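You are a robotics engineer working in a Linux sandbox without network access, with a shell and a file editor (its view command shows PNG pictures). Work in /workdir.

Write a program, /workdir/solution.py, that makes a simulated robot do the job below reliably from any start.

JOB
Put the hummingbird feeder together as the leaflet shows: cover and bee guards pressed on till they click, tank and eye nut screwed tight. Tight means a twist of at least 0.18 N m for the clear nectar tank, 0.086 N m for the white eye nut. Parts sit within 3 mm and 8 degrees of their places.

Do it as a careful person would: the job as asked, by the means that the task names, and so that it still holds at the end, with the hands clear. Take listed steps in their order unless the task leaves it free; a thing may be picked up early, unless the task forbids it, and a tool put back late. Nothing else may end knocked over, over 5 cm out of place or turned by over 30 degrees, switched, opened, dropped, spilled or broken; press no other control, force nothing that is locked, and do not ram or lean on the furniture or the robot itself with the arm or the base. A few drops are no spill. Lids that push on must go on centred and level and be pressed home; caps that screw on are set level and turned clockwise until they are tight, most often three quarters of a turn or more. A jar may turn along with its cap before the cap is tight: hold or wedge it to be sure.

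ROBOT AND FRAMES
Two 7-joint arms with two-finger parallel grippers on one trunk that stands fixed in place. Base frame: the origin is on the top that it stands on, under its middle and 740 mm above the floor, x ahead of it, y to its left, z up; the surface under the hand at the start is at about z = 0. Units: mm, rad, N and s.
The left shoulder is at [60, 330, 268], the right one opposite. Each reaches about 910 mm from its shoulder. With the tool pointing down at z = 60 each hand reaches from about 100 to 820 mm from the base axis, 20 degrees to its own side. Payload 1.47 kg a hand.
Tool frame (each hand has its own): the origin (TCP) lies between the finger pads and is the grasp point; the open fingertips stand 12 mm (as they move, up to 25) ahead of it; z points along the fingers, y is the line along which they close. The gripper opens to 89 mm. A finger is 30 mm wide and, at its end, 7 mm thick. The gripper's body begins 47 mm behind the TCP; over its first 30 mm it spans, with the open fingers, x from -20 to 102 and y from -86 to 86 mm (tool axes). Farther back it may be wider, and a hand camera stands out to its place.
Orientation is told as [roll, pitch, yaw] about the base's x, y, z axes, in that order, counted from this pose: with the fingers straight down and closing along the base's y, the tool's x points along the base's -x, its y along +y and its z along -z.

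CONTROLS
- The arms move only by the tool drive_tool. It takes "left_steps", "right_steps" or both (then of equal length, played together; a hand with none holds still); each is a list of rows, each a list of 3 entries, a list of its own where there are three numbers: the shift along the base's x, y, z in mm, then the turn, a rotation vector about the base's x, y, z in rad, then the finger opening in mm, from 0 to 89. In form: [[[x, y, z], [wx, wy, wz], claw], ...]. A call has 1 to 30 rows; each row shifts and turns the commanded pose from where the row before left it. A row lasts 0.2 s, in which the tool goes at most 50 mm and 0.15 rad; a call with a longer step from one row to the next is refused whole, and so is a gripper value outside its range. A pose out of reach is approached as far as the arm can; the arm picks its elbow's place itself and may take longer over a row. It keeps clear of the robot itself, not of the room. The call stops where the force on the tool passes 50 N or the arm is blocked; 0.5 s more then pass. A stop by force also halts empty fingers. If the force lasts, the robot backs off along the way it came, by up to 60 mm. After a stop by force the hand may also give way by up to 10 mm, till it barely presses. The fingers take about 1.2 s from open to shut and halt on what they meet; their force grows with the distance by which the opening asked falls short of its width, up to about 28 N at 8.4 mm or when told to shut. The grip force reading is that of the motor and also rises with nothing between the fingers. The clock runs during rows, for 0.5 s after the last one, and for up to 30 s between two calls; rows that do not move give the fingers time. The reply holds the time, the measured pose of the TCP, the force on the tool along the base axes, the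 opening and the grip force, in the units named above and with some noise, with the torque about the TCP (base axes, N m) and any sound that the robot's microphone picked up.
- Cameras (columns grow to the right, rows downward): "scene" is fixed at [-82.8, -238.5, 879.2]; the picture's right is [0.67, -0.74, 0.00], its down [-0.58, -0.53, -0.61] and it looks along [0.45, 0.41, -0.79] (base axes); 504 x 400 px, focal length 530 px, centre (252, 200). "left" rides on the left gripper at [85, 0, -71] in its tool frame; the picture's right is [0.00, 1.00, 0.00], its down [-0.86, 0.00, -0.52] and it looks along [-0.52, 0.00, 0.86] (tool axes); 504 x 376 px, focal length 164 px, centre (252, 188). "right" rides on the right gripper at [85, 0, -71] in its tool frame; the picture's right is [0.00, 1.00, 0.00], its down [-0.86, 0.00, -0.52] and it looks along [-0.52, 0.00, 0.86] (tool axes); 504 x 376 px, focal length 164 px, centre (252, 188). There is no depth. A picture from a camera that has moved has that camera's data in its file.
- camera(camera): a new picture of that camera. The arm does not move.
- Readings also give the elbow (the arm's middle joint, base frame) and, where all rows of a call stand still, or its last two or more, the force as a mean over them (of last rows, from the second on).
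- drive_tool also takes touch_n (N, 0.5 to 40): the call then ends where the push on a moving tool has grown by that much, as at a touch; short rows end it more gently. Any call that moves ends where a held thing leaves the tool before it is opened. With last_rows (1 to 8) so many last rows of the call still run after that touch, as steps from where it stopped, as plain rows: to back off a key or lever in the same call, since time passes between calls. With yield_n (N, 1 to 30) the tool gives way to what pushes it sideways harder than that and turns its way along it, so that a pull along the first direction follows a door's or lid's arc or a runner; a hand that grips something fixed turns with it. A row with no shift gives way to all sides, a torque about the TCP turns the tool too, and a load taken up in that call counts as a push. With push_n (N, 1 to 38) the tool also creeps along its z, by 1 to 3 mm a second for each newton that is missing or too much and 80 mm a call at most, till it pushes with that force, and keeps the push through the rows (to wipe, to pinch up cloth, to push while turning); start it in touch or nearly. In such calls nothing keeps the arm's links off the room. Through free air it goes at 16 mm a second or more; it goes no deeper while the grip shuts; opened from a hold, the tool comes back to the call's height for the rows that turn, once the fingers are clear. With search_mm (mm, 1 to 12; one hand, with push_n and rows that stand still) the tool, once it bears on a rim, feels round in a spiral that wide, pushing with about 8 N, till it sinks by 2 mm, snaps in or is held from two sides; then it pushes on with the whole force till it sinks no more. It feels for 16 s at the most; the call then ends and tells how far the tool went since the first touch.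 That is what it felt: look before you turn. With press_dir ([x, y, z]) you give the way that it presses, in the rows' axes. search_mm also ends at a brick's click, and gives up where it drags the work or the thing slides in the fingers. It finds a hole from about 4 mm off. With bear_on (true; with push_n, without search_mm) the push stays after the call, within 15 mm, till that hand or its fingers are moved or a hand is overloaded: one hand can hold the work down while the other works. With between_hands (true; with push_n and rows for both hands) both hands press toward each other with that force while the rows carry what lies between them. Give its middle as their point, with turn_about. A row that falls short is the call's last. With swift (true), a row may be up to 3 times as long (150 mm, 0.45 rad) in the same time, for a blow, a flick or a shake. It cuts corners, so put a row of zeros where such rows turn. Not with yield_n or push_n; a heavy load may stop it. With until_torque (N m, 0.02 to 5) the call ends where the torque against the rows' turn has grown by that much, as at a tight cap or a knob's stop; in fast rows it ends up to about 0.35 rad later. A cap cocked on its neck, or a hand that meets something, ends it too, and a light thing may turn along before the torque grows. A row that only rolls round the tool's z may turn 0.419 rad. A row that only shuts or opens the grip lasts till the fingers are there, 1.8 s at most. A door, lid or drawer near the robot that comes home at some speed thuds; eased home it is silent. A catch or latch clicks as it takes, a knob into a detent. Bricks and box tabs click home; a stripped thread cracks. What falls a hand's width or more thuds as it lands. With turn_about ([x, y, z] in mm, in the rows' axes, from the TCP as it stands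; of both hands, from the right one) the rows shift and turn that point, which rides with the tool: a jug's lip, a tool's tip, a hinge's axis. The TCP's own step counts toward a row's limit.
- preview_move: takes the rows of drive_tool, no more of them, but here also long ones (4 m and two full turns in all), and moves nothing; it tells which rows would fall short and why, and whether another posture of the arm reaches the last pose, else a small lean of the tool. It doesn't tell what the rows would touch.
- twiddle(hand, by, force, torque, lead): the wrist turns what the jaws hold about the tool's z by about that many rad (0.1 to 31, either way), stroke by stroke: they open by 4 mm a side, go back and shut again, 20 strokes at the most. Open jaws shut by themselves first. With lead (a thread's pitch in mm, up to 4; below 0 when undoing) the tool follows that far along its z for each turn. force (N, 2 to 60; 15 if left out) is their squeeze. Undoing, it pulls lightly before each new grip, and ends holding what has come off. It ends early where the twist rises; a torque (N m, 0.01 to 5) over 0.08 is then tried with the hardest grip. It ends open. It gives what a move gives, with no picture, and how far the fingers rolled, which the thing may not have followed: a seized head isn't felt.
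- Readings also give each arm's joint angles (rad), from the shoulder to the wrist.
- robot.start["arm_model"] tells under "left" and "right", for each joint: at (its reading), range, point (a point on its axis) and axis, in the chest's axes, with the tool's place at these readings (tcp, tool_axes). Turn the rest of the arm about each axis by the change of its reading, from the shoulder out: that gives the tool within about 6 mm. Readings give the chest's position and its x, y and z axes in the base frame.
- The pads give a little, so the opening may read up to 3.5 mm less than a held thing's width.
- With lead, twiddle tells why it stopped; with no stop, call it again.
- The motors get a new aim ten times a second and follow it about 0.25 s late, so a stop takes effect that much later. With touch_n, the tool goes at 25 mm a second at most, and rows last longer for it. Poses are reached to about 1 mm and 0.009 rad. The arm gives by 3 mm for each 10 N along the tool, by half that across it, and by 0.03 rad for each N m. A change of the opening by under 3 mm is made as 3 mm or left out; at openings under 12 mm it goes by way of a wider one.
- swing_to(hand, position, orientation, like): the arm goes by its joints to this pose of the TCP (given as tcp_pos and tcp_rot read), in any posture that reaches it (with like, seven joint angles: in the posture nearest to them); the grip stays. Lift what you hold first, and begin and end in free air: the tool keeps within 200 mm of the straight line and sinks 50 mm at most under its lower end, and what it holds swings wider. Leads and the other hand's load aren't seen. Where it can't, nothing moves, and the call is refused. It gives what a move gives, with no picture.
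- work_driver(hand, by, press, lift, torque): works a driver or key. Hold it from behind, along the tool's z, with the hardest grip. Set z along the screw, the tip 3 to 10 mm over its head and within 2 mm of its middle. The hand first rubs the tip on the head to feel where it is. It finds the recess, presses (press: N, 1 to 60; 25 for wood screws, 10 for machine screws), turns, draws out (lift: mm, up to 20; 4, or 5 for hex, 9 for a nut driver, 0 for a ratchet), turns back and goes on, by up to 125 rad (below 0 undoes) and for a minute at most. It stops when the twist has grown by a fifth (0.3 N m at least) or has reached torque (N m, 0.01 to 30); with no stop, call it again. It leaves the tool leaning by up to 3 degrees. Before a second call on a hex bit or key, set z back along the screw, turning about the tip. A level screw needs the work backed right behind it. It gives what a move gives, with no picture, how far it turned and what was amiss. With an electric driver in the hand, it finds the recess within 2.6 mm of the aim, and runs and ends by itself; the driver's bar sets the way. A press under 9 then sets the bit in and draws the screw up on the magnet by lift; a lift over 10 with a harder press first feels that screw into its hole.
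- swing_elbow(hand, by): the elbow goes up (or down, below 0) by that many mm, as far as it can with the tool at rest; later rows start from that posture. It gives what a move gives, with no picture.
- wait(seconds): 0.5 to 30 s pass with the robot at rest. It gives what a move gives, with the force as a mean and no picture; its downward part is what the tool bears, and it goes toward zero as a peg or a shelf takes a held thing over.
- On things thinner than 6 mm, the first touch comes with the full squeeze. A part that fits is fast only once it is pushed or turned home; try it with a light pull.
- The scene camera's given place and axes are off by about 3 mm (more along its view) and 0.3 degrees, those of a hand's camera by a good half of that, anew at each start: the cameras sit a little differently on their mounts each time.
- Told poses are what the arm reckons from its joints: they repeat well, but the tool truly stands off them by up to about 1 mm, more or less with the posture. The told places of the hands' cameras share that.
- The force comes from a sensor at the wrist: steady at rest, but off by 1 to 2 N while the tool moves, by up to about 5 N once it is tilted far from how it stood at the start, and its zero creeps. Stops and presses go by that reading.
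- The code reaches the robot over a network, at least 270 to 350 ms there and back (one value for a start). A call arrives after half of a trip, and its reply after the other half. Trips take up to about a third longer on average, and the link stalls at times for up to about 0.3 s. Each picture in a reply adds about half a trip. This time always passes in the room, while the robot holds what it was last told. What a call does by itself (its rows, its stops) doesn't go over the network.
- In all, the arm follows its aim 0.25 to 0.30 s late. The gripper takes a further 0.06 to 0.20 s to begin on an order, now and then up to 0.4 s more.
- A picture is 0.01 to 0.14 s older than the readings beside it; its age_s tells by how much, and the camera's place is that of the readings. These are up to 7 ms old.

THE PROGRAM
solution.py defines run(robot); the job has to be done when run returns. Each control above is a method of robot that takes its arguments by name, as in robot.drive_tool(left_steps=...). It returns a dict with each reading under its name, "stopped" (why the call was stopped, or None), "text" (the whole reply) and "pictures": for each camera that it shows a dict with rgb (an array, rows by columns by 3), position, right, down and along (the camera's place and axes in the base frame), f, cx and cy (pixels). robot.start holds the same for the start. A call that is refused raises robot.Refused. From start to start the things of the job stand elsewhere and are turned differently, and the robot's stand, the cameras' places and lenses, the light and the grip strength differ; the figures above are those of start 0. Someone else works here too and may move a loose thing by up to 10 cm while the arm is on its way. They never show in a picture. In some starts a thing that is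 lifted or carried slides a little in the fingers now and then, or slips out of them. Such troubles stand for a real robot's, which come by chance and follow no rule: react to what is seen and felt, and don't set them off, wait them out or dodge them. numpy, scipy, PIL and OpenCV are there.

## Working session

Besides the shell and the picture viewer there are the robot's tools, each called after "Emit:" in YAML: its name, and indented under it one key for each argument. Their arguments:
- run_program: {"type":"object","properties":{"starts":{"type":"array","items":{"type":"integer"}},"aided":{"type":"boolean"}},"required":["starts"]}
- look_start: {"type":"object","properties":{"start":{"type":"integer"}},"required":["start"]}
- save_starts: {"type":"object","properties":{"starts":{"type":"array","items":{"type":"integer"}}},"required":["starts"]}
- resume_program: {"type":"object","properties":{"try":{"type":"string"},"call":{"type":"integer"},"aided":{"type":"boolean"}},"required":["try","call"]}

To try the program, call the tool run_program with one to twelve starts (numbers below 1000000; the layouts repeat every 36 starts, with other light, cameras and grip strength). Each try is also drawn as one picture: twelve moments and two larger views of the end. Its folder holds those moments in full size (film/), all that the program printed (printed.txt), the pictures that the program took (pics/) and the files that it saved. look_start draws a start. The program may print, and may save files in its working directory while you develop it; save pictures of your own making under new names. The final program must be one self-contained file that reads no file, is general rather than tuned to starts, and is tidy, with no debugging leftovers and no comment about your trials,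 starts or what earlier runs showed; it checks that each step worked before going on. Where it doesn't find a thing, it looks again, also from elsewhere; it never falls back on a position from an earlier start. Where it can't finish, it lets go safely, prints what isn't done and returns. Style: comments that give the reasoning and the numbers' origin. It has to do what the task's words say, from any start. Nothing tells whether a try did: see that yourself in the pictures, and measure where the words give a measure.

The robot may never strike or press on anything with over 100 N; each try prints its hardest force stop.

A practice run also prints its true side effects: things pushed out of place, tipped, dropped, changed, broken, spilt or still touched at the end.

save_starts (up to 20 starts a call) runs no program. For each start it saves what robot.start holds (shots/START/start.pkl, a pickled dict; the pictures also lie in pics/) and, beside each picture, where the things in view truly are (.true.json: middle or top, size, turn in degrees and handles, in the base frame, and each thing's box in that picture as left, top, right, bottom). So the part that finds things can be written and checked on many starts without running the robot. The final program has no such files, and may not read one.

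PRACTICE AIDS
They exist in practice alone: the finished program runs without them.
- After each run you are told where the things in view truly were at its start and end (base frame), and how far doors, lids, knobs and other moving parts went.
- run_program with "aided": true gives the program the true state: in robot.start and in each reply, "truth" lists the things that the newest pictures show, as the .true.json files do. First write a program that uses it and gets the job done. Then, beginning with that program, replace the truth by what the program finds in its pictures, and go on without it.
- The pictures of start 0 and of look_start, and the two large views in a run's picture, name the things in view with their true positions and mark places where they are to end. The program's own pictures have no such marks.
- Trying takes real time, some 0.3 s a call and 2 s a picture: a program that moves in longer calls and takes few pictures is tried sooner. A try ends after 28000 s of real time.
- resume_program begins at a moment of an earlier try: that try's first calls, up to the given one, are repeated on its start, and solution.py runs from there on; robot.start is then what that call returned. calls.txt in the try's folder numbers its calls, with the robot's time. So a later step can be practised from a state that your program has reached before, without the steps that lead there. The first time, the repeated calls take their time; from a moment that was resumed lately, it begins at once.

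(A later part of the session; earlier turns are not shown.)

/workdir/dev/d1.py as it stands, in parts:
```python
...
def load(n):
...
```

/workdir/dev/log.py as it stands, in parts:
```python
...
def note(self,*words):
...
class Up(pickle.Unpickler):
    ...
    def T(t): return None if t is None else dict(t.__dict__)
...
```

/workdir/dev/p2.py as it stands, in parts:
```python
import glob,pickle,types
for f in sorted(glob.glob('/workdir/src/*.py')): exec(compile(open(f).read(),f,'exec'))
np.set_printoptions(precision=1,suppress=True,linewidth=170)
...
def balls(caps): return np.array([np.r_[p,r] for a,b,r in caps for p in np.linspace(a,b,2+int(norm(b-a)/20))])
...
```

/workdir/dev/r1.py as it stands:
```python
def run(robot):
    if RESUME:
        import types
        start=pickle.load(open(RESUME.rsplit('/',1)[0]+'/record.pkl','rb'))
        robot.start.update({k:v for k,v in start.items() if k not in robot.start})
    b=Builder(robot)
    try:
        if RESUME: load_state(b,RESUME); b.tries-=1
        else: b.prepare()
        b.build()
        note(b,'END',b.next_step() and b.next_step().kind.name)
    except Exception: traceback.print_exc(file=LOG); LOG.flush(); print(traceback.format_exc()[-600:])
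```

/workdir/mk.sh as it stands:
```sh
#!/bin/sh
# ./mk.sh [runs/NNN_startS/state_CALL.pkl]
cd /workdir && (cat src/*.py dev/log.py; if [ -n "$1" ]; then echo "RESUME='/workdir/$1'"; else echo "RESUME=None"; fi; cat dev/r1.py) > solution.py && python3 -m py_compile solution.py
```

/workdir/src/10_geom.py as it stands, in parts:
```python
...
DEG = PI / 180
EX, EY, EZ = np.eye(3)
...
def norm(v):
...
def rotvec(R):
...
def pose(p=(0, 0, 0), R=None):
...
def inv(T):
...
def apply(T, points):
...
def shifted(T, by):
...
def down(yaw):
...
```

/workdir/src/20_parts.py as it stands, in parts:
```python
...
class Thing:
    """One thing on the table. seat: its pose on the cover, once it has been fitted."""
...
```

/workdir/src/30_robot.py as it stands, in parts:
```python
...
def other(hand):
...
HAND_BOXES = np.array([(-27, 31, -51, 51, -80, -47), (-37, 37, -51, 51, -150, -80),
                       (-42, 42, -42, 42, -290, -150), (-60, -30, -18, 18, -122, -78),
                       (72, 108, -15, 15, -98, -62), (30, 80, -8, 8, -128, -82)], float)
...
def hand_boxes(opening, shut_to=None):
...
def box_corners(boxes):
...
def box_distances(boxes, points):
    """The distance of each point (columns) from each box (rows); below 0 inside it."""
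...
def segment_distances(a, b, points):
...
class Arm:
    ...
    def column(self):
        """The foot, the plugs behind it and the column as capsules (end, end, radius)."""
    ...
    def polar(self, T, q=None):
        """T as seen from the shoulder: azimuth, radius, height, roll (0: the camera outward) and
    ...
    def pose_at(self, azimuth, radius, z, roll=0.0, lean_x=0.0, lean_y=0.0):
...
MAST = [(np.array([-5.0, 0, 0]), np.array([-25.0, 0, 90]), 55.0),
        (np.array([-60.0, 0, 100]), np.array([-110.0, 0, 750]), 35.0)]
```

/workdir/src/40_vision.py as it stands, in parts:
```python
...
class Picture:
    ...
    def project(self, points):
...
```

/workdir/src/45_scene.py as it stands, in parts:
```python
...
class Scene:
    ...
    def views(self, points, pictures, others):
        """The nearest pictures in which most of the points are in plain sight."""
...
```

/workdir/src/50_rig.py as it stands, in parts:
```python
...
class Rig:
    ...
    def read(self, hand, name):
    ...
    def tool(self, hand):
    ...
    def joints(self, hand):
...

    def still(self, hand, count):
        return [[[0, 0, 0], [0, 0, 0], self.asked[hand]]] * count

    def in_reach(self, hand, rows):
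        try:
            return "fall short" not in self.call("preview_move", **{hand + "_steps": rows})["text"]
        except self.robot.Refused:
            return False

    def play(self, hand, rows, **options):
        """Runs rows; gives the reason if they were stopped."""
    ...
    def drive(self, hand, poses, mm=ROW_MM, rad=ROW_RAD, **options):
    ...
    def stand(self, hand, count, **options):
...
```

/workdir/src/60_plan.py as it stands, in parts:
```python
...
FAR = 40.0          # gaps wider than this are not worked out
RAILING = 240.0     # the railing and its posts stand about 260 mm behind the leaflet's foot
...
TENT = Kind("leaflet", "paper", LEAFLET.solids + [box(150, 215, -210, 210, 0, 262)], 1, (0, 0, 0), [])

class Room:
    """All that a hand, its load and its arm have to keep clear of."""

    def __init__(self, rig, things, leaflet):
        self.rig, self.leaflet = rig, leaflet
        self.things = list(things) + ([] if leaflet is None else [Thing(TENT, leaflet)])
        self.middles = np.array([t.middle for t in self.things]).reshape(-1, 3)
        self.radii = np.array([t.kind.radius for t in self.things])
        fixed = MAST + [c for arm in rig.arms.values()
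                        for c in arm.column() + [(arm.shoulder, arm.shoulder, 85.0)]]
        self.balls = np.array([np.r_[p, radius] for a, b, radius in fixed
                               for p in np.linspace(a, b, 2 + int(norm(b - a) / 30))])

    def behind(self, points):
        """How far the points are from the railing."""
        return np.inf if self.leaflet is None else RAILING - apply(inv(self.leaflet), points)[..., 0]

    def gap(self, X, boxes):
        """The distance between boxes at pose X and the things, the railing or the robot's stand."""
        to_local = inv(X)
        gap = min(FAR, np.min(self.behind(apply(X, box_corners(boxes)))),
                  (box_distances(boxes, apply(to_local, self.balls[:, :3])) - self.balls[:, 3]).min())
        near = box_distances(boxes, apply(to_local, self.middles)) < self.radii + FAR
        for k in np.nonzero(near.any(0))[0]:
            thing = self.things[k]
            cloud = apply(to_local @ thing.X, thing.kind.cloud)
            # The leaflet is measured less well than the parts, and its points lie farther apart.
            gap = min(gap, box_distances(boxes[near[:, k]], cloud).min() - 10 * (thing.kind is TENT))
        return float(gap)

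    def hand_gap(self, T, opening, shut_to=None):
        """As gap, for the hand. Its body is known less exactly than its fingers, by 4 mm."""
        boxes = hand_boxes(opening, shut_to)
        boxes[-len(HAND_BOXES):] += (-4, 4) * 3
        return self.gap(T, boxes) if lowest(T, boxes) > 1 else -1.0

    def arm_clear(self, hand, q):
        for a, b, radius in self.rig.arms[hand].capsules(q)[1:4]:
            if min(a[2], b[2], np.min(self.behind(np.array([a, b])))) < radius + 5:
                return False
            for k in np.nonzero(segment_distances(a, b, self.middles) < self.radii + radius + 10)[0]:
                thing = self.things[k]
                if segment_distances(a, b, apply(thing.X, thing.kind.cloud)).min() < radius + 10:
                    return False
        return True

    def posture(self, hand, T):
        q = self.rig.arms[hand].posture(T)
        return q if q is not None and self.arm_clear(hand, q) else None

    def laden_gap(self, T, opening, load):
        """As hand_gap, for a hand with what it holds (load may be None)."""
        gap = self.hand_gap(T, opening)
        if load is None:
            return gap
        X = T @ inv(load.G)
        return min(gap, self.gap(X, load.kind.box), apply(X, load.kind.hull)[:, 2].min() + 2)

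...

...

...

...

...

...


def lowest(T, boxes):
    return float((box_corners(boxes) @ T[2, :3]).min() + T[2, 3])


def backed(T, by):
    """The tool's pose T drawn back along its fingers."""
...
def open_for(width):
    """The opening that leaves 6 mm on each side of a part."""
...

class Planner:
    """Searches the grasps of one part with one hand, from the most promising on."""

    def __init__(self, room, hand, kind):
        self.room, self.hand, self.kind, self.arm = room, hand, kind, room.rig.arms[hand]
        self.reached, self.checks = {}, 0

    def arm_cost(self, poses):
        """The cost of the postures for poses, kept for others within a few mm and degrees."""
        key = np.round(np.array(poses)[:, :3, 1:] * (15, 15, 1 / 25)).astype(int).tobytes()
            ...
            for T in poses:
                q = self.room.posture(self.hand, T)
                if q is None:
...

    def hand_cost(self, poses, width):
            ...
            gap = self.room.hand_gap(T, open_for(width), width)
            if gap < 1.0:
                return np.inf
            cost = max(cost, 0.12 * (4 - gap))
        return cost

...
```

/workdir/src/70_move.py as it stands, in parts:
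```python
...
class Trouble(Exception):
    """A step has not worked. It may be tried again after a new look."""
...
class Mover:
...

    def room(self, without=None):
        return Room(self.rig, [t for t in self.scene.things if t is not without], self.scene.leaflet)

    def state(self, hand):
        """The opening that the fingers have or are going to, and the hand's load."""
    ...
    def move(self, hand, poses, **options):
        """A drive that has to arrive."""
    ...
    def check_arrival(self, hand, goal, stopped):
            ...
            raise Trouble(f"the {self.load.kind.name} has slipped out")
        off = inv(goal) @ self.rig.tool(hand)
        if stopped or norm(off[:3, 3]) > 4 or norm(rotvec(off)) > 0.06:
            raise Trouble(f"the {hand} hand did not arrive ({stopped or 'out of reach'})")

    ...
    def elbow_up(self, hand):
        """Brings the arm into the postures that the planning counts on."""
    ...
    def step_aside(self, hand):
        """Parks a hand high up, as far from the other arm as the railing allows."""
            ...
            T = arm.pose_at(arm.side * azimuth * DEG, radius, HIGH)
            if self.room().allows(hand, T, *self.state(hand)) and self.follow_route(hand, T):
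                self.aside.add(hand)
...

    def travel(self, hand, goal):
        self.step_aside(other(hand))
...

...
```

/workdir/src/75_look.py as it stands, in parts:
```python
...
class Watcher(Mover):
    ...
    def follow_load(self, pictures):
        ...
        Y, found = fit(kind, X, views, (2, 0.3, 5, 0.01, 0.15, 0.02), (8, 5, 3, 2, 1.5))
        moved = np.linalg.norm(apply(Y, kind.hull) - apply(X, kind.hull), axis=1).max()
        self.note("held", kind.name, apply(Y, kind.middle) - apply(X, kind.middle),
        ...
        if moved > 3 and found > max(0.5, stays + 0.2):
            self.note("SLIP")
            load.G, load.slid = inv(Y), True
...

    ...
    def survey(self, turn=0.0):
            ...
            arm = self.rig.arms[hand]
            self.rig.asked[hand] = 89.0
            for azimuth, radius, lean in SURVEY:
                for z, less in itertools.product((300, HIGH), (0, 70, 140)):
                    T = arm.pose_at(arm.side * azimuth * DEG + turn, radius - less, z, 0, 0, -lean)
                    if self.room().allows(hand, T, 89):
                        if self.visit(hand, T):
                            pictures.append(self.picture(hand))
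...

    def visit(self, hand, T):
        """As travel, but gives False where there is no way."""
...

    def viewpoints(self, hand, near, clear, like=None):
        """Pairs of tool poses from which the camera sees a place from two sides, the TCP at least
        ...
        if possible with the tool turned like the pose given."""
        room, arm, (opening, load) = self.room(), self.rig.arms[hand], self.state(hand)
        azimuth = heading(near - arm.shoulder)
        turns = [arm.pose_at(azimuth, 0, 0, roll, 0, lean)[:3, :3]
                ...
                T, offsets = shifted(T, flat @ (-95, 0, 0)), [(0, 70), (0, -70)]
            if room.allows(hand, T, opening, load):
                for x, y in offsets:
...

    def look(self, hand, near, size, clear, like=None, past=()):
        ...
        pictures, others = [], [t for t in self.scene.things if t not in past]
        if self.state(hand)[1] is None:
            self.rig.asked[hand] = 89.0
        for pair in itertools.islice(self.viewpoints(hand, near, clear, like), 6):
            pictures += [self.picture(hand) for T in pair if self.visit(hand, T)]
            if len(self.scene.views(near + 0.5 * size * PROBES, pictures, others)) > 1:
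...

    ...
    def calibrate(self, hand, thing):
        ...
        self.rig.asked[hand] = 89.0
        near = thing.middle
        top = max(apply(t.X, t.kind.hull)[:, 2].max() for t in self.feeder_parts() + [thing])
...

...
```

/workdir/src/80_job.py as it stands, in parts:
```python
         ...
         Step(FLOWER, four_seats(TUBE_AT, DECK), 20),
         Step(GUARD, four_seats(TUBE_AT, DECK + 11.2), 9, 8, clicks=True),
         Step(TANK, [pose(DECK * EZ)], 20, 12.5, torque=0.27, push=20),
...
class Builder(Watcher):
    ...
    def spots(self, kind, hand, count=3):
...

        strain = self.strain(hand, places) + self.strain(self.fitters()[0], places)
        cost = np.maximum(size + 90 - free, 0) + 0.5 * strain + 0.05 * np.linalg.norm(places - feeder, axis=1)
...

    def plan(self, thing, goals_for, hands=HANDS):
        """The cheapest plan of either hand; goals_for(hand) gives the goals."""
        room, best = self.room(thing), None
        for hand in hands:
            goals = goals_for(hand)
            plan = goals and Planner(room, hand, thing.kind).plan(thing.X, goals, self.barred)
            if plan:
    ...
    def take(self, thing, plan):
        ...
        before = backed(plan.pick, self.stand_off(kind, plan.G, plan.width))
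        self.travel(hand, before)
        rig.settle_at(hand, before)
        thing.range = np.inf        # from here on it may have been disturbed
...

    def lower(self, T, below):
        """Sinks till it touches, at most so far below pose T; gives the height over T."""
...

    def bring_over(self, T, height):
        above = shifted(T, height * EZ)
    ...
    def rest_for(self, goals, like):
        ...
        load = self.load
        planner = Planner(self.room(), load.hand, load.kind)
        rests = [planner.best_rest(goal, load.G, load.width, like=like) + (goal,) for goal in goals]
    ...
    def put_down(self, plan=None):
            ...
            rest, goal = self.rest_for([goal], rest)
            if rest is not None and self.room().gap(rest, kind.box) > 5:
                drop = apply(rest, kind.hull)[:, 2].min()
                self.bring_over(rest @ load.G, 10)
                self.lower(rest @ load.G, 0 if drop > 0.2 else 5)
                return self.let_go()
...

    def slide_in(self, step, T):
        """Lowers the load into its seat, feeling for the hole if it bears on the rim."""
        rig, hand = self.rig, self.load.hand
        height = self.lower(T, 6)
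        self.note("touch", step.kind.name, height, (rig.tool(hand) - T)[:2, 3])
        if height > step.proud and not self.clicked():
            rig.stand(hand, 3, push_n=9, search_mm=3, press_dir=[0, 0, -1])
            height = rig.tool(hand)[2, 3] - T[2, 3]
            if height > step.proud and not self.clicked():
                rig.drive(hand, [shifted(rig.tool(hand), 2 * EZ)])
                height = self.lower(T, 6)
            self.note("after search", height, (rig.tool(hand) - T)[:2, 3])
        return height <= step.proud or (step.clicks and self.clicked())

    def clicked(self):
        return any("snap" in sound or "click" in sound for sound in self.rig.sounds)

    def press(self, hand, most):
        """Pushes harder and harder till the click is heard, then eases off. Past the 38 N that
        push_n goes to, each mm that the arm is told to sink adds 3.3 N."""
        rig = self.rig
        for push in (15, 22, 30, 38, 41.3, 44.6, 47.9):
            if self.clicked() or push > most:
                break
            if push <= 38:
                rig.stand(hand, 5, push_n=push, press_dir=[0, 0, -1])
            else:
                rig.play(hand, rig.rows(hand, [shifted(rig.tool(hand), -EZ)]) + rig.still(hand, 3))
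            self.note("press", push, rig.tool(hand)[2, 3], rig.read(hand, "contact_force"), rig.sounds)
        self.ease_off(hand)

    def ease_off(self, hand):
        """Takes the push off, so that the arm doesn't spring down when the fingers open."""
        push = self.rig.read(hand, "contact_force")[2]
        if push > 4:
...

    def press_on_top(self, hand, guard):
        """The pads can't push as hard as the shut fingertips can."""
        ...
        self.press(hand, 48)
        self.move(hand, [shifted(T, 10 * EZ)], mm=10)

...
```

```bash
cd /workdir && cat > dev/ed.py <<'E'
def sub(p,old,new,cnt=1):
    s=open(p).read(); assert old in s,(p,old); open(p,'w').write(s.replace(old,new,cnt))
def between(p,a,b,new):
    s=open(p).read(); i=s.index(a); j=s.index(b,i) if b else len(s); open(p,'w').write(s[:i]+new+s[j:])
G,PA,RO,V,SC,RI,P,M,L,J=('/workdir/src/'+n+'.py' for n in '10_geom 20_parts 30_robot 40_vision 45_scene 50_rig 60_plan 70_move 75_look 80_job'.split())
E
python3 - <<'E'
exec(open('dev/ed.py').read())
between(P,'class Room:','def lowest(','''class Room:
    """All that one hand, its load and its arm have to keep clear of while the other is parked."""

    def __init__(self, rig, hand, things, leaflet):
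        self.arm, self.leaflet = rig.arms[hand], leaflet
        self.things = list(things) + ([] if leaflet is None else [Thing(TENT, leaflet)])
        self.middles = np.array([t.middle for t in self.things]).reshape(-1, 3)
        self.radii = np.array([t.kind.radius for t in self.things])
        # The robot keeps a wider berth round the parked arm, as preview_move shows.
        own, parked = self.arm, rig.arms[other(hand)]
        capsules = (MAST + own.column() + [(own.shoulder, own.shoulder, 85.0)]
                    + [(a, b, radius + 10) for a, b, radius in parked.column()]
                    + [(parked.shoulder, parked.shoulder + 250 * EZ, 120.0)])
        self.balls = np.array([np.r_[p, radius] for a, b, radius in capsules
                               for p in np.linspace(a, b, 2 + int(norm(b - a) / 30))])

    def behind(self, points):
        """How far the points are from the railing."""
        return np.inf if self.leaflet is None else RAILING - apply(inv(self.leaflet), points)[..., 0]

    def robot_gap(self, X, boxes):
        return float((box_distances(boxes, apply(inv(X), self.balls[:, :3])) - self.balls[:, 3]).min())

    def gap(self, X, boxes):
        """The distance between boxes at pose X and the things, the railing or the robot."""
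        to_local = inv(X)
        gap = min(FAR, np.min(self.behind(apply(X, box_corners(boxes)))), self.robot_gap(X, boxes))
        near = box_distances(boxes, apply(to_local, self.middles)) < self.radii + FAR
        for k in np.nonzero(near.any(0))[0]:
            thing = self.things[k]
            cloud = apply(to_local @ thing.X, thing.kind.cloud)
            # The leaflet is measured less well than the parts, and its points lie farther apart.
            gap = min(gap, box_distances(boxes[near[:, k]], cloud).min() - 10 * (thing.kind is TENT))
        return float(gap)

    def hand_gap(self, T, opening, shut_to=None):
        """As gap, for the hand. Its body is known less exactly than its fingers, by 4 mm."""
        boxes = hand_boxes(opening, shut_to)
        boxes[-len(HAND_BOXES):] += (-4, 4) * 3
        return self.gap(T, boxes) if lowest(T, boxes) > 0.5 else -1.0

    def arm_clear(self, q):
        for k, (a, b, radius) in enumerate(self.arm.capsules(q)[1:4]):
            if min(a[2], b[2], np.min(self.behind(np.array([a, b])))) < radius + 5:
                return False
            if k and (segment_distances(a, b, self.balls[:, :3]) - self.balls[:, 3]).min() < radius + 5:
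                return False
            for n in np.nonzero(segment_distances(a, b, self.middles) < self.radii + radius + 10)[0]:
                thing = self.things[n]
                if segment_distances(a, b, apply(thing.X, thing.kind.cloud)).min() < radius + 10:
                    return False
        return True

    def posture(self, T):
        q = self.arm.posture(T)
        return q if q is not None and self.arm_clear(q) else None

    def laden_gap(self, T, opening, load):
        """As hand_gap, for a hand with what it holds (load may be None)."""
        gap = self.hand_gap(T, opening)
        if load is None:
            return gap
        X = T @ inv(load.G)
        return min(gap, self.gap(X, load.kind.box), apply(X, load.kind.hull)[:, 2].min() + 2)

    def allows(self, T, opening, load=None):
        return (self.posture(T) is not None and self.laden_gap(T, opening, load) > 12
                and self.robot_gap(T, hand_boxes(opening)) > 30)

    def routes(self, start, q, goal, opening, load=None):
        """Free ways from start (in posture q) to goal, the lowest first: up, over and down.

        The way over is an arc about the shoulder, so it neither crosses the arm's foot nor winds
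        up the last joint. Each way is a list of legs, each leg a list of poses."""
        arm, end = self.arm, self.posture(goal)
        if end is None:
            return

        def margins(T):     # the ends may lie closer to things than the way between them
            return np.array([min(14, self.laden_gap(T, opening, load) - 1.5),
                             min(25, self.robot_gap(T, hand_boxes(opening)) - 1.5)])

        def legs(corners, least):
            out = []
            for a, b in zip(corners, corners[1:]):
                d = b - a
                n = math.ceil(max(norm(d[:3] * (max(a[1], b[1]), 1, 1)) / 35,
                                  (abs(d[0] + d[3]) + norm(d[4:])) / 0.14) - 1e-6)
                poses = [arm.pose_at(*v) for v in np.linspace(a, b, n + 1)]
                if (any((margins(T) < least - 1.5).any() for T in poses[1:])
                        or any(self.posture(T) is None for T in poses[:0:-2])):
                    return None
                out += [poses] * (n > 0)
            return out

        def climb(T, posture, z):
            """Straight up, or else first back along the fingers or away from the shoulder."""
            at = arm.polar(T, posture)
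            for via in [arm.polar(backed(T, by), posture) for by in (0, 70, 150)] + [at + (0, 90, 15, 0, 0, 0)]:
                top = np.r_[via[:2], max(z, via[2]), via[3:]]
                way = legs([at, via, top], margins(T))
                if way is not None:
                    return top, way
            return None, None

        if norm((start - goal)[:3, 3]) < 130:
            way = legs([arm.polar(start, q), arm.polar(goal, end)], np.minimum(margins(start), margins(goal)))
            if way is not None:
                yield way or [[goal]]
        for z in max(start[2, 3], goal[2, 3]) + np.array([0, 25, 50, 80, 120, 170, 230, 300]):
            (a, first), (b, last) = climb(start, q, z), climb(goal, end, z)
            if first is None or last is None:
                continue
            detours = [[np.r_[p[0], radius, z, p[3], 0, 0] for p in (a, b)] for radius in (480, 340, 170)]
            ways = (legs([a] + detour + [b], np.array([14, 25])) for detour in [[]] + detours)
            for way in itertools.islice((w for w in ways if w is not None), 2):
                yield first + way + [leg[::-1] for leg in last[::-1]] or [[goal]]


''')
between(P,'class Planner:','    def arm_cost','''class Planner:
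    """Searches the grasps of one part with one hand, from the most promising on.
    least: the narrowest gap that the fingers may leave to other things."""

    def __init__(self, room, hand, kind, least=1.0):
        self.room, self.hand, self.kind, self.arm, self.least = room, hand, kind, room.arm, least
        self.reached, self.checks = {}, 0

''')
sub(P,'q = self.room.posture(self.hand, T)','q = self.room.posture(T)')
sub(P,'''            if gap < 1.0:
                return np.inf
            cost = max(cost, 0.12 * (4 - gap))
''','''            if gap < self.least:
                return np.inf
            # Up to 35 mm from its own foot, the robot may refuse a pose.
            cost = max(cost, 0.12 * (4 - gap), 0.04 * (35 - self.room.robot_gap(T, hand_boxes(open_for(width)))))
''')
sub(M,'''    def room(self, without=None):
        return Room(self.rig, [t''','''    def room(self, hand, without=None):
        return Room(self.rig, hand, [t''')
sub(M,'self.room().allows(hand, T, *self.state(hand))','self.room(hand).allows(T, *self.state(hand))')
between(M,'    def travel(self',None,'''    def visit(self, hand, goal, opening=None):
        """Takes a hand to a pose, where its fingers get that opening; False if there is no way."""
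        self.step_aside(other(hand))
        self.aside.discard(hand)
        return self.follow_route(hand, goal, opening)

    def travel(self, hand, goal):
        if not self.visit(hand, goal):
            raise Trouble(f"there is no free way for the {hand} hand")

    def follow_route(self, hand, goal, opening=None):
        """Takes the first free way that the robot's own preview passes; False if there is none."""
        rig = self.rig
        routes = self.room(hand).routes(rig.tool(hand), rig.joints(hand), goal, *self.state(hand))
        for legs in itertools.islice(routes, 6):
            legs = [leg[1:] or leg for leg in legs]
            rows = rig.rows(hand, [T for leg in legs for T in leg[::-3][::-1]], np.inf, np.inf)
            if len(rows) > 1 and not rig.in_reach(hand, rows):
                continue
            rows, at = [], None
            for leg in legs:        # a still row at each corner keeps the arm from cutting it
                rows += rig.still(hand, int(at is not None)) + rig.rows(hand, leg, start=at)
                at = leg[-1]
            if opening not in (None, rig.asked[hand]):
                rig.asked[hand] = opening
                rows += rig.still(hand, 1)
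            self.check_arrival(hand, goal, rig.play(hand, rows))
            if goal[2, 3] > 100:
                self.elbow_up(hand)
            return True
        return False
''')
between(L,'    def visit(self','    def viewpoints','')
s=open(L).read()
s=s.replace("            self.rig.asked[hand] = 89.0\n            for azimuth","            for azimuth")
s=s.replace("self.room().allows(hand, T, 89)","self.room(hand).allows(T, 89)").replace("if self.visit(hand, T):","if self.visit(hand, T, 89.0):")
s=s.replace("room, arm, (opening, load) = self.room(), self.rig.arms[hand], self.state(hand)\n","room, arm, (opening, load) = self.room(hand), self.rig.arms[hand], self.state(hand)\n        opening = 89.0 if load is None else opening\n")
s=s.replace("room.allows(hand, ","room.allows(")
s=s.replace('''        if self.state(hand)[1] is None:
            self.rig.asked[hand] = 89.0
''','''        opening = 89.0 if self.state(hand)[1] is None else None
''').replace("for T in pair if self.visit(hand, T)]","for T in pair if self.visit(hand, T, opening)]")
s=s.replace("        self.rig.asked[hand] = 89.0\n        near = thing.middle","        near = thing.middle")
open(L,'w').write(s)
sub(J,'''        room, best = self.room(thing), None
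        for hand in hands:
            goals = goals_for(hand)
            plan = goals and Planner(room, hand, thing.kind)''','''        best = None
        for hand in hands:
            goals = goals_for(hand)
            plan = goals and Planner(self.room(hand, thing), hand, thing.kind)''')
sub(J,'Planner(self.room(), load.hand, load.kind)','Planner(self.room(load.hand), load.hand, load.kind, 0.0)')
sub(J,'self.room().gap(rest, kind.box)','self.room(load.hand).gap(rest, kind.box)')
sub(J,'''        strain = self.strain(hand, places) +''','''        for foot in [arm.shoulder * (1, 1, 0) for arm in self.rig.arms.values()] + [np.zeros(3)]:
            free = np.minimum(free, np.linalg.norm(places - foot, axis=1) - 200)
        strain = self.strain(hand, places) +''')
sub(J,'''        self.travel(hand, before)
''','''        if not self.visit(hand, before) or not rig.in_reach(hand, rig.rows(hand, [plan.pick])):
            self.barred.append(plan.pick)
            raise Trouble(f"the {hand} hand can't get at the {kind.name}")
''')
E
grep -n "room(" src/*.py | grep -v "def "; ./mk.sh runs/021_start0/state_147.pkl
```

```text
src/70_move.py:96:            if self.room(hand).allows(T, *self.state(hand)) and self.follow_route(hand, T):
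src/70_move.py:113:        routes = self.room(hand).routes(rig.tool(hand), rig.joints(hand), goal, *self.state(hand))
src/75_look.py:59:                    if self.room(hand).allows(T, 89):
src/75_look.py:75:        room, arm, (opening, load) = self.room(hand), self.rig.arms[hand], self.state(hand)
src/75_look.py:134:                if self.room(hand).allows(T, 89):
src/80_job.py:124:            plan = goals and Planner(self.room(hand, thing), hand, thing.kind).plan(thing.X, goals, self.barred)
src/80_job.py:233:        planner = Planner(self.room(load.hand), load.hand, load.kind, 0.0)
src/80_job.py:252:            if rest is not None and self.room(load.hand).gap(rest, kind.box) > 5:
src/80_job.py:449:            self.make_room()
```

Emit:
resume_program:
  try: "021_start0"
  call: 147

```text
start 0: the program ran to its end; ended at 1412 s after 582 calls; force stops 0; side effects: none; picture: runs/023_start0/film.png
truly, at the start (base frame, mm): feeder basin middle [456.0, 264.0, 12.0], turned -98.0 degrees; green perch middle [55.0, 174.0, 8.0], turned -32.0 degrees; white feeder flower middle [473.0, 60.0, 6.0], turned 11.0 degrees; green perch middle [206.0, 243.0, 8.0], turned 144.0 degrees; white feeder flower middle [557.0, -33.0, 6.0], turned 31.0 degrees; green perch middle [362.0, 53.0, 8.0], turned -136.0 degrees; white feeder flower middle [427.0, -98.0, 6.0], turned 12.0 degrees; green perch middle [352.0, 195.0, 8.0], turned 27.0 degrees; white feeder flower middle [362.0, -103.0, 6.0], turned -8.0 degrees; red rain hat middle [375.0, 494.0, 15.0], turned -174.0 degrees; green ant moat middle [497.0, 514.0, 11.0], turned 164.0 degrees; feeder cover middle [178.0, 534.0, 16.0], turned 60.0 degrees; yellow bee guard middle [503.0, -26.0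, 8.0], turned -118.0 degrees; yellow bee guard middle [423.0, -26.0, 8.0], turned 19.0 degrees; yellow bee guard middle [319.0, -52.0, 8.0], turned 162.0 degrees; yellow bee guard middle [457.0, -160.0, 8.0], turned 108.0 degrees
truly, at the end (base frame, mm): feeder basin middle [467.0, 254.0, 12.0], turned -101.0 degrees; green perch middle [550.0, 219.0, 29.0], turned -23.0 degrees; white feeder flower middle [425.0, 272.0, 34.0], turned 17.0 degrees; green perch middle [383.0, 288.0, 29.0], turned 157.0 degrees; white feeder flower middle [508.0, 238.0, 34.0], turned 121.0 degrees; green perch middle [432.0, 170.0, 29.0], turned -113.0 degrees; white feeder flower middle [449.0, 213.0, 34.0], turned 103.0 degrees; green perch middle [502.0, 337.0, 29.0], turned 67.0 degrees; white feeder flower middle [483.0, 297.0, 34.0], turned 141.0 degrees; red rain hat middle [375.0, 494.0, 15.0], turned -174.0 degrees; green ant moat middle [497.0, 514.0, 11.0], turned 164.0 degrees; feeder cover middle [467.0, 254.0, 32.0], turned -23.0 degrees; yellow bee guard middle [509.0, 236.0, 47.0], turned -92.0 degrees; yellow bee guard middle [443.0, 270.0, 44.0], turned 78.0 degrees; yellow bee guard middle [484.0, 296.0, 47.0], turned -74.0 degrees; yellow bee guard middle [449.0, 211.0, 47.0], turned -152.0 degrees
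Trouble: the left hand did not arrive (out of reach).
Trouble: there is no way to take the bee guard.
Trouble: there is no way to take the bee guard.
Trouble: there is no way to take the bee guard.
Trouble: there is no way to take the bee guard.
Trouble: there is no way to take the bee guard.
Trouble: there is no way to take the bee guard.
Trouble: there is no way to take the bee guard.
Trouble: there is no way to take the bee guard.
```

```bash
cd /workdir && cat runs/023_start0/notes.txt | grep -v 'feeder cov' | cut -c1-150 | awk '!/plan/ || !s[$3 $4 $5 $11]++' | head -130
```

```text
#0 145s ===== perch try 1
#0 146s plan perch [217.  235.5  12.5] yaw 145.2 tilt 21.2 left Spot cost 0.53 w 13.0 lean 24>24 to [134. 676.  12.]
#9 155s inspect perch True [217.4 234.9  12.1] yaw 143.0 tilt 19.6 (0.79, 0.92, 2) 19
#9 156s plan perch [217.4 234.9  12.1] yaw 143.0 tilt 19.6 left Spot cost 0.56 w 13.0 lean 25>24 to [134. 676.  12.]
#24 174s held perch [ 1.37  0.35 -0.03] [0.4  2.96 0.82] moved 2.49 found 0.50 0.62
#28 179s ===== perch try 2
#28 179s plan perch [ 41.8 181.5  12.4] yaw -31.5 tilt 20.0 left Seat cost 3.14 w 13.0 lean 25>15 to [527. 237.  28.]
#34 187s inspect perch True [ 43.1 181.5  13.2] yaw -31.0 tilt 19.8 (0.68, 0.96, 2) 19
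#47 202s held perch [-0.37  0.02  1.72] [-0.16 -2.66 -0.76] moved 2.64 found 0.75 0.81
#51 209s touch perch 1.74 [ 0.12 -0.72]
#58 215s seated perch [ 0.23 -0.25  1.57] 4.13 0.95
#58 215s ===== perch try 1
#58 216s plan perch [133.6 676.4  12.9] yaw 165.3 tilt 20.5 left Seat cost 1.12 w 13.0 lean 20>0 to [385. 288.  28.]
#64 223s inspect perch True [133.3 676.1  11.7] yaw 165.4 tilt 20.2 (0.82, 1.0, 2) 19
#64 223s plan perch [133.3 676.1  11.7] yaw 165.4 tilt 20.2 left Seat cost 1.12 w 13.0 lean 20>0 to [385. 288.  28.]
#78 237s held perch [-0.51  0.3  -0.3 ] [-0.13 -1.54 -0.67] moved 1.22 found 0.68 0.73
#85 245s touch perch 0.08 [-0.07 -0.05]
#91 250s seated perch [-1.   -0.23  1.25] 3.17 0.96
#91 250s ===== flower try 1
#91 251s plan flower [471.7  59.6   0.5] yaw 11.4 tilt 0.4 left Seat cost 0.62 w 32.4 lean 0>0 to [499. 247.  28.]
#96 255s inspect flower True [471.8  59.7  -0.1] yaw 10.9 tilt 0.4 (0.82, 0.96, 2) 19
#96 255s plan flower [471.8  59.7  -0.1] yaw 10.9 tilt 0.4 left Seat cost 0.62 w 32.4 lean 0>0 to [413. 279.  28.]
#112 269s held flower [-0.47  0.2   0.16] [-0.38 -0.45 -0.13] moved 0.63 found 0.75 0.77
#117 276s touch flower 16.50 [ 0.59 -0.3 ]
#118 281s after search 0.10 [0.39 0.2 ]
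#124 285s seated flower [0.51 0.32 1.25] 1.44 0.93
#124 285s ===== flower try 1
#124 286s plan flower [555.6 -34.7   4.1] yaw 30.2 tilt 0.3 left Seat cost 0.64 w 32.4 lean 0>0 to [500. 247.  28.]
#130 292s inspect flower True [556.  -34.4   0.3] yaw 30.8 tilt 0.1 (0.79, 0.92, 2) 19
#130 292s plan flower [556.  -34.4   0.3] yaw 30.8 tilt 0.1 left Seat cost 0.63 w 32.4 lean 0>0 to [500. 247.  28.]
#142 305s held flower [-0.78  0.35  0.58] [ 0.08 -0.27  0.11] moved 1.09 found 0.62 0.64
#144 311s touch flower 0.40 [0.29 0.01]
#151 317s seated flower [ 0.19 -0.28 -0.2 ] 2.12 0.95
#151 317s ===== flower try 1
#151 317s plan flower [426.1 -95.3   1.8] yaw 12.6 tilt 0.1 left Seat cost 0.64 w 32.4 lean 0>0 to [472. 306.  28.]
#156 322s inspect flower True [425.4 -98.3   0.2] yaw 12.3 tilt 0.0 (0.8, 0.96, 2) 19
#156 322s plan flower [425.4 -98.3   0.2] yaw 12.3 tilt 0.0 left Seat cost 0.64 w 32.4 lean 0>0 to [441. 219.  28.]
#168 335s held flower [-0.42 -0.09  0.16] [ 0.4   0.37 -0.04] moved 0.54 found 0.82 0.85
#174 342s touch flower 16.54 [-0.34 -0.07]
#175 387s after search 0.04 [ 3.16 -0.67]
#181 393s seated flower [0.38 0.14 1.78] 1.54 0.94
#181 393s ===== flower try 1
#181 393s plan flower [ 360.3 -102.9    0.3] yaw -8.1 tilt 0.3 left Seat cost 0.65 w 32.4 lean 0>0 to [476. 305.  28.]
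#186 399s inspect flower True [ 360.2 -102.9    0.6] yaw -8.1 tilt 0.5 (0.8, 0.97, 2) 19
#204 418s held flower [-2.17 -0.14  1.21] [ 0.09 -0.05  0.21] moved 2.56 found 0.68 0.82
#210 427s touch flower 17.10 [0.26 0.52]
#211 468s after search 0.40 [ 1.06 -2.88]
#218 474s seated flower [-0.09 -0.7   0.03] 1.58 0.92
#218 474s ===== bee guard try 1
#218 475s plan bee guard [423.2 -26.9  -0.2] yaw 3.9 tilt 0.2 left Seat cost 0.85 w 16.0 lean 0>0 to [416. 277.  39.]
#223 479s inspect bee guard True [422.7 -26.8   0.8] yaw 4.8 tilt 0.3 (0.9, 0.99, 2) 19
#235 493s held bee guard [-3.18  0.38  5.28] [-0.43 -5.89 -0.39] moved 7.28 found 0.51 0.87
#235 493s SLIP
#237 498s touch bee guard 3.71 [-0.29  0.17]
#238 502s press 15 72.50 [-0.7  0.6 12.7] []
#239 506s press 22 68.80 [-3.   1.7 20. ] []
#240 510s press 30 65.90 [-6.8  0.4 31.2] []
#248 523s press 15 76.30 [-4.1  2.  16.3] []
#249 526s press 22 75.80 [-3.5  3.2 21.2] []
#250 529s press 30 75.70 [-7.7  4.3 29.4] []
#251 533s press 38 75.00 [-7.6  3.1 35.9] []
#252 536s press 41.30 74.80 [-9.1  3.2 38.4] []
#253 539s press 44.60 74.60 [-9.1  4.8 40.3] []
#254 542s press 47.90 74.40 [-10.3   4.9  42.5] []
#256 546s TROUBLE the left hand did not arrive (out of reach)
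#256 546s ===== bee guard try 2
#261 581s inspect bee guard True [503.4 -26.9   0.9] yaw -4.0 tilt 0.4 (0.9, 1.0, 2) 19
#273 595s held bee guard [-1.08  0.04  2.39] [ 0.24 -4.12  0.25] moved 3.37 found 0.57 0.76
#275 601s touch bee guard 2.19 [ 0.15 -0.23]
#276 606s press 15 67.00 [-3.4  1.4 15.4] ['snap']
#284 616s seated bee guard [-1.36  0.39  2.09] 12.35 0.90
#284 616s ===== bee guard try 1
#289 655s inspect bee guard True [318.8 -52.4   0.6] yaw -26.5 tilt 0.4 (0.88, 1.0, 2) 19
#300 670s held bee guard [-3.23 -0.    3.66] [-0.22  2.29 -0.35] moved 5.21 found 0.83 0.88
#304 679s touch bee guard 2.02 [-0.09  0.29]
#305 683s press 15 68.00 [-4.6 -0.5 16.4] []
#306 688s press 22 67.00 [-6.6  1.2 22.5] ['snap']
#314 698s seated bee guard [-0.26 -0.18  0.47] 4.56 1.00
#314 698s ===== bee guard try 1
#314 720s plan bee guard [ 456.7 -160.7    0.2] yaw 0.2 tilt 0.5 left Seat cost 0.87 w 16.0 lean 1>0 to [447. 212.  39.]
#319 735s inspect bee guard True [ 456.2 -160.7    0.3] yaw -2.9 tilt 0.6 (0.88, 0.99, 2) 19
#319 735s plan bee guard [ 456.2 -160.7    0.3] yaw -2.9 tilt 0.6 left Seat cost 0.87 w 16.0 lean 1>0 to [447. 212.  39.]
#333 751s held bee guard [-1.14 -0.29  1.77] [-0.22 -1.84 -0.02] moved 2.47 found 0.89 0.90
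#336 759s touch bee guard 1.66 [0.21 0.01]
#337 763s press 15 69.60 [-3.6  0.7 14.5] []
#338 768s press 22 68.30 [-6.2  2.1 21.4] ['snap']
#345 777s seated bee guard [-0.71  0.16  2.81] 10.68 0.91
#345 777s ===== bee guard try 1
#412 881s survey ['bee guard'] bar0:0.86 tan0:0.50 hat0:0.63 nut1:0.52 moa0:0.66 blo0:0.61 per0:0.00 per0:0.00 per0:0.00 per0:0.00 flo0:0.00 flo0:0.00
#458 926s survey ['bee guard'] bar0:0.86 tan0:0.50 hat0:0.63 nut1:0.52 moa0:0.66 blo0:0.61 per0:0.00 per0:0.00 per0:0.00 per0:0.00 flo0:0.00 flo0:0.00
#509 976s survey [] bar0:0.86 tan0:0.50 hat0:0.63 nut1:0.52 moa0:0.66 blo0:0.61 per0:0.00 per0:0.00 per0:0.00 per0:0.00 flo0:0.00 flo0:0.00 flo0:0.00 
#509 996s TROUBLE there is no way to take the bee guard
#509 996s ===== bee guard try 2
#519 1060s TROUBLE there is no way to take the bee guard
#519 1060s ===== bee guard try 3
#529 1127s TROUBLE there is no way to take the bee guard
#529 1127s ===== bee guard try 4
#539 1197s TROUBLE there is no way to take the bee guard
#539 1197s ===== bee guard try 5
#549 1263s TROUBLE there is no way to take the bee guard
#549 1263s ===== bee guard try 6
#559 1327s TROUBLE there is no way to take the bee guard
#559 1327s ===== bee guard try 7
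#569 1387s TROUBLE there is no way to take the bee guard
#569 1387s ===== bee guard try 8
#579 1448s TROUBLE there is no way to take the bee guard
#582 1462s END bee guard
```

```bash
cd /workdir && grep -E '^(11[6-8]|17[4-5]|21[01]|23[6-9]|24[0-9]|25[0-6]) ' runs/023_start0/log.txt | cut -c1-420; head -3 runs/023_start0/calls.txt; tail -2 runs/023_start0/calls.txt; python3 - <<'E'
import pickle
f=open('/workdir/runs/023_start0/record.pkl','rb'); pickle.load(f)
for n in range(1,256):
    c,r=pickle.load(f)
    if n in (174,254): print(n,r['text'],list(r))
E
```

```text
116 dri l 1  p [413.3, 279.1, 81.9] r [0.   0.   3.11] F [0.1, 0.0, 0.1] Tz 0.01 op 31.7 sw 0 q7 0.115 
117 dri l 22 {'touch_n': 3} p [413.7, 279.1, 72.5] r [0.   0.   3.11] F [0.0, 0.0, 0.5] Tz 0.01 op 31.7 sw 0 q7 0.113 ['stopped in row 9 (left hand): touch']
118 dri l 3 {'push_n': 9, 'search_mm': 3} p [413.5, 279.6, 56.1] r [-0.   -0.    3.11] F [0.1, 0.0, 1.2] Tz 0.01 op 31.7 sw 0 q7 0.117 ['the left tool went since the first touch: [-0.6, 0.1, -16.7]', 'stopped in row 3 (left hand): it sank and bears again, or is held from two sides']
174 dri l 22 {'touch_n': 3} p [441.1, 218.6, 73.4] r [-0.    0.   -2.23] F [0.2, -0.1, 0.3] Tz 0.01 op 31.7 sw 0 q7 1.196 ['stopped in row 9 (left hand): touch']
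175 dri l 3 {'push_n': 9, 'search_mm': 3} p [444.6, 218.0, 56.9] r [-0.    0.01 -2.25] F [1.2, 1.7, 5.9] Tz 0.01 op 31.7 sw 0 q7 1.178 ['the left tool went since the first touch: [3.3, -0.1, -0.1]']
210 dri l 22 {'touch_n': 3} p [477.2, 304.7, 72.8] r [ 0.    0.   -1.62] F [0.8, 0.1, 0.1] Tz -0.01 op 31.7 sw 2 q7 1.548 ['stopped in row 8 (left hand): touch']
211 dri l 3 {'push_n': 9, 'search_mm': 3} p [478.0, 301.3, 56.1] r [ 0.01  0.   -1.63] F [1.4, 1.1, 8.6] Tz 0.01 op 31.7 sw 2 q7 1.524 ['the left tool went since the first touch: [0.2, -2.9, -0.2]']
236 dri l 2  p [416.8, 277.0, 87.5] r [-0.01  0.1   2.98] F [0.3, -0.1, 0.7] Tz 0.0 op 15.4 sw -2 q7 0.047 
237 dri l 15 {'touch_n': 3} p [416.8, 276.9, 75.2] r [-0.01  0.1   2.98] F [0.1, -0.2, 0.6] Tz 0.0 op 15.4 sw -1 q7 0.04 ['stopped in row 10 (left hand): touch']
238 dri l 5 {'push_n': 15} p [419.6, 277.1, 72.5] r [-0.01  0.11  2.98] F [-0.7, 0.6, 12.7] Tz -0.01 op 14.7 sw -1 q7 0.033 
239 dri l 5 {'push_n': 22} p [420.6, 276.3, 68.8] r [-0.01  0.11  2.98] F [-3.0, 1.7, 20.0] Tz -0.01 op 14.7 sw -1 q7 0.031 
240 dri l 5 {'push_n': 30} p [421.6, 275.6, 65.9] r [-0.01  0.12  2.98] F [-6.8, 0.4, 31.2] Tz 0.01 op 14.7 sw -1 q7 0.031 
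241 dri l 1  p [420.2, 276.1, 65.9] r [-0.    0.12  2.98] F [2.4, -0.3, 8.2] Tz -0.01 op 14.7 sw -1 q7 0.028 
242 dri l 1  p [419.9, 276.1, 66.0] r [-0.    0.12  2.98] F [0.1, 0.0, 0.4] Tz 0.0 op 27.5 sw -1 q7 0.028 
243 dri l 1  p [414.6, 277.2, 74.8] r [-0.    0.11  2.98] F [0.1, -0.5, 0.7] Tz 0.0 op 27.5 sw -1 q7 0.031 
244 dri l 1  p [414.6, 277.2, 85.2] r [-0.    0.11  2.98] F [0.4, -0.4, -0.1] Tz 0.0 op 27.5 sw -2 q7 0.038 
245 dri l 1  p [414.5, 277.2, 85.0] r [-0.01  0.1   2.99] F [0.4, 0.0, 0.3] Tz -0.01 op 0.0 sw -2 q7 0.047 
246 dri l 1  p [420.0, 275.7, 85.3] r [ 0.   -0.01  2.98] F [-0.1, -0.3, -0.1] Tz 0.0 op 0.0 sw -1 q7 0.005 
247 dri l 14 {'touch_n': 3} p [420.8, 275.7, 79.0] r [ 0.   -0.01  2.98] F [0.1, 0.1, 0.6] Tz 0.0 op 0.0 sw -1 q7 0.003 ['stopped in row 7 (left hand): touch']
248 dri l 5 {'push_n': 15} p [423.3, 276.2, 76.3] r [0.   0.01 2.99] F [-4.1, 2.0, 16.3] Tz 0.0 op 0.0 sw -1 q7 0.009 
249 dri l 5 {'push_n': 22} p [425.1, 275.9, 75.8] r [0.   0.01 2.99] F [-3.5, 3.2, 21.2] Tz 0.02 op 0.0 sw -1 q7 0.01 
250 dri l 5 {'push_n': 30} p [425.8, 276.2, 75.7] r [0.   0.02 2.99] F [-7.7, 4.3, 29.4] Tz 0.03 op 0.0 sw -1 q7 0.009 
251 dri l 5 {'push_n': 38} p [427.4, 275.8, 75.0] r [0.   0.03 2.99] F [-7.6, 3.1, 35.9] Tz 0.02 op 0.0 sw -1 q7 0.005 
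252 dri l 4  p [427.6, 275.9, 74.8] r [0.   0.03 2.99] F [-9.1, 3.2, 38.4] Tz 0.0 op 0.0 sw -1 q7 0.003 
253 dri l 4  p [427.8, 275.8, 74.6] r [-0.    0.03  2.99] F [-9.1, 4.8, 40.3] Tz 0.03 op 0.0 sw -1 q7 0.009 
254 dri l 4  p [428.1, 275.7, 74.4] r [-0.    0.03  2.99] F [-10.3, 4.9, 42.5] Tz 0.01 op 0.0 sw -1 q7 0.007 
255 dri l 1  p [426.3, 275.6, 75.3] r [0.   0.02 2.99] F [0.9, 0.9, 17.1] Tz 0.04 op 0.0 sw -1 q7 0.007 
256 dri l 3  p [414.2, 276.1, 85.9] r [ 0.   -0.02  2.99] F [-0.2, -0.1, 0.4] Tz -0.01 op 0.0 sw -1 q7 0.016 
1 1.8 s drive_tool
2 4.5 s drive_tool
3 5.5 s drive_tool
728 1410.3 s drive_tool
729 1412.2 s swing_elbow
174 clock: 478.8
left_tcp_pos: [441.1, 218.6, 73.4]
left_tcp_rot: [-0.003, 0.0, -2.227]
left_contact_force: [0.2, -0.1, 0.3]
left_ft_torque: [0.02, 0.02, 0.01]
left_opening: 31.7
left_finger_force: 27.7
left_joint angles: [0.368, 0.038, -0.084, 2.499, 0.003, 0.606, 1.196]
left_elbow: [120.8, 310.8, 559.1]
right_tcp_pos: [259.3, -676.3, 350.2]
right_tcp_rot: [-0.002, 0.0, 2.094]
right_contact_force: [0.2, 0.0, -0.7]
right_ft_torque: [0.01, 0.03, 0.01]
right_opening: 89.0
right_finger_force: 0.1
right_joint angles: [-0.435, -0.311, -0.513, 1.962, -0.15, 1.454, 0.136]
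right_elbow: [7.2, -334.0, 561.1]
left joints allow a turn about the tool's z of: [4.189, -1.745]
chest position: [-0.2, -0.1, 268.0]
chest axes: [[1.0, 0.0, 0.0], [0.0, 1.0, 0.0], [0.0, 0.0, 1.0]]
stopped in row 9 (left hand): the force on the tool changed by as much as was asked; the commanded pose now lies on the row's line, as far along as the tool got ['stopped', 'text', 'clock', 'left_tcp_pos', 'left_tcp_rot', 'left_contact_force', 'left_ft_torque', 'left_opening', 'left_finger_force', 'left_joint angles', 'left_elbow', 'right_tcp_pos', 'right_tcp_rot', 'right_contact_force', 'right_ft_torque', 'right_opening', 'right_finger_force', 'right_joint angles', 'right_elbow', "left joints allow a turn about the tool's z of", 'chest position', 'chest axes', 'stopped in row 9 (left hand)', 'pictures']
254 clock: 628.0
left_tcp_pos: [428.1, 275.7, 74.4]
left_tcp_rot: [-0.002, 0.033, 2.988]
left_contact_force: [-10.3, 4.9, 42.5]
left_mean force: [-10.6, 5.04, 42.83]
left_ft_torque: [0.02, -0.29, 0.01]
left_opening: 0.0
left_finger_force: 22.2
left_joint angles: [0.316, -0.054, -0.173, 2.62, -0.019, 0.543, 0.007]
left_elbow: [97.0, 327.1, 563.0]
right_tcp_pos: [259.1, -676.4, 350.1]
right_tcp_rot: [-0.004, 0.0, 2.094]
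right_contact_force: [0.3, -0.7, 0.1]
right_mean force: [0.4, -0.5, 0.12]
right_ft_torque: [0.12, 0.06, 0.01]
right_opening: 89.0
right_finger_force: 0.1
right_joint angles: [-0.435, -0.311, -0.513, 1.962, -0.15, 1.454, 0.136]
right_elbow: [7.2, -334.0, 561.1]
left joints allow a turn about the tool's z of: [2.967, -2.967]
chest position: [-0.3, -0.2, 268.0]
chest axes: [[1.0, 0.0, 0.0006], [0.0, 1.0, 0.0004], [-0.0006, -0.0004, 1.0]] ['stopped', 'text', 'clock', 'left_tcp_pos', 'left_tcp_rot', 'left_contact_force', 'left_mean force', 'left_ft_torque', 'left_opening', 'left_finger_force', 'left_joint angles', 'left_elbow', 'right_tcp_pos', 'right_tcp_rot', 'right_contact_force', 'right_mean force', 'right_ft_torque', 'right_opening', 'right_finger_force', 'right_joint angles', 'right_elbow', "left joints allow a turn about the tool's z of", 'chest position', 'chest axes', 'pictures']
```

```bash
cd /workdir && python3 - <<'E'
exec(open('dev/ed.py').read())
between(J,'    def slide_in','    def clicked','''    def slide_in(self, step, T):
        """Lowers the load into its seat, feeling for the hole if it bears on the rim."""
        rig, hand = self.rig, self.load.hand

        def is_in():
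            return rig.tool(hand)[2, 3] - T[2, 3] <= step.proud or (step.clicks and self.clicked())

        self.lower(T, 8, 7)
        self.note("touch", step.kind.name, (rig.tool(hand) - T)[:3, 3])
        if not is_in():
            rig.stand(hand, 3, push_n=9, search_mm=3, press_dir=[0, 0, -1])
            if not is_in():     # it may have found the hole and be jammed in it
                rig.drive(hand, [shifted(rig.tool(hand), 4 * EZ)])
                self.lower(T, 8, 7)
            self.note("after search", (rig.tool(hand) - T)[:3, 3])
        return is_in()

''')
between(J,'    def lower(','    def bring_over','''    def lower(self, T, below, force):
        """Sinks till it bears with that force, at most so far below pose T."""
        rig, hand = self.rig, self.load.hand
        at = rig.tool(hand)
        stopped = rig.drive(hand, [shifted(at, (T[2, 3] - below - at[2, 3]) * EZ)], mm=1.5, touch_n=force)
        if stopped and "force on the tool changed" not in stopped:
            raise Trouble(f"setting the {self.load.kind.name} down was stopped ({stopped})")

''')
sub(J,'0 if drop > 0.2 else 5)','0 if drop > 0.2 else 5, 3)')
between(J,'    def press(','    def press_on_top','''    def press(self, hand, most):
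        """Pushes harder and harder till the click is heard. Past the 38 N that push_n goes to,
        each mm that the arm is told to sink adds 2.2 N."""
        rig, start = self.rig, self.rig.tool(hand)[:3, 3]
        for push in (15, 22, 30, 38, 42, 45, 48):
            if self.clicked() or push > most:
                break
            # Under load the arm creeps outward and would drag the feeder; the rows hold it back.
            force = rig.read(hand, "contact_force")
            back = np.clip(start - rig.tool(hand)[:3, 3] + 0.15 * force, -2, 2) * (1, 1, 0)
            if push <= 38:
                rig.play(hand, rig.slide(hand, back, 5), push_n=push, press_dir=[0, 0, -1])
            else:
                rig.play(hand, rig.slide(hand, back - min(max(push - force[2], 0) / 2.2, 2.5) * EZ, 2) + rig.still(hand, 2))
            self.note("press", push, rig.tool(hand)[:3, 3] - start, rig.read(hand, "contact_force"), rig.sounds)

''')
sub(J,'''        self.move(hand, [shifted(T, 10 * EZ)], mm=10)''','''        rig.play(hand, rig.slide(hand, 35 * EZ, 4))''')
s=open(J).read()
s=s.replace("                self.ease_off(hand)\n","").replace("        self.ease_off(hand)\n","")
s=s.replace("9, 8, clicks=True)","9, 3.5, clicks=True)")
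open(J,'w').write(s)
between(RI,'    def still(','    def in_reach','''    def slide(self, hand, by, count):
        return [[(np.asarray(by, float) / count).tolist(), [0, 0, 0], self.asked[hand]] for _ in range(count)]

    def still(self, hand, count):
        return self.slide(hand, (0, 0, 0), count)

''')
sub(M,'''        off = inv(goal) @ self.rig.tool(hand)
''','''        if not stopped and 3 < norm((goal - self.rig.tool(hand))[:3, 3]) < 20:
            stopped = self.rig.drive(hand, [goal])      # the arm was sprung by a push when it set out
        off = inv(goal) @ self.rig.tool(hand)
''')
between(L,'        moved = np.linalg.norm(apply(Y','            self.note("SLIP")','''        # Along the line of sight the fit is unsure, so only what moves in the picture counts.
        moved = np.linalg.norm(views[0].project(apply(Y, kind.cloud)) - views[0].project(apply(X, kind.cloud)), axis=1).mean()
        self.note("held", kind.name, apply(Y, kind.middle) - apply(X, kind.middle),
                  rotvec(Y @ inv(X)) / DEG, "moved", moved, "found", stays, found)
        if moved > 3 and found > max(0.5, stays + 0.2):
''')
E
./mk.sh runs/023_start0/state_218.pkl; grep -c . runs/023_start0/calls.txt
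```

```text
729
```

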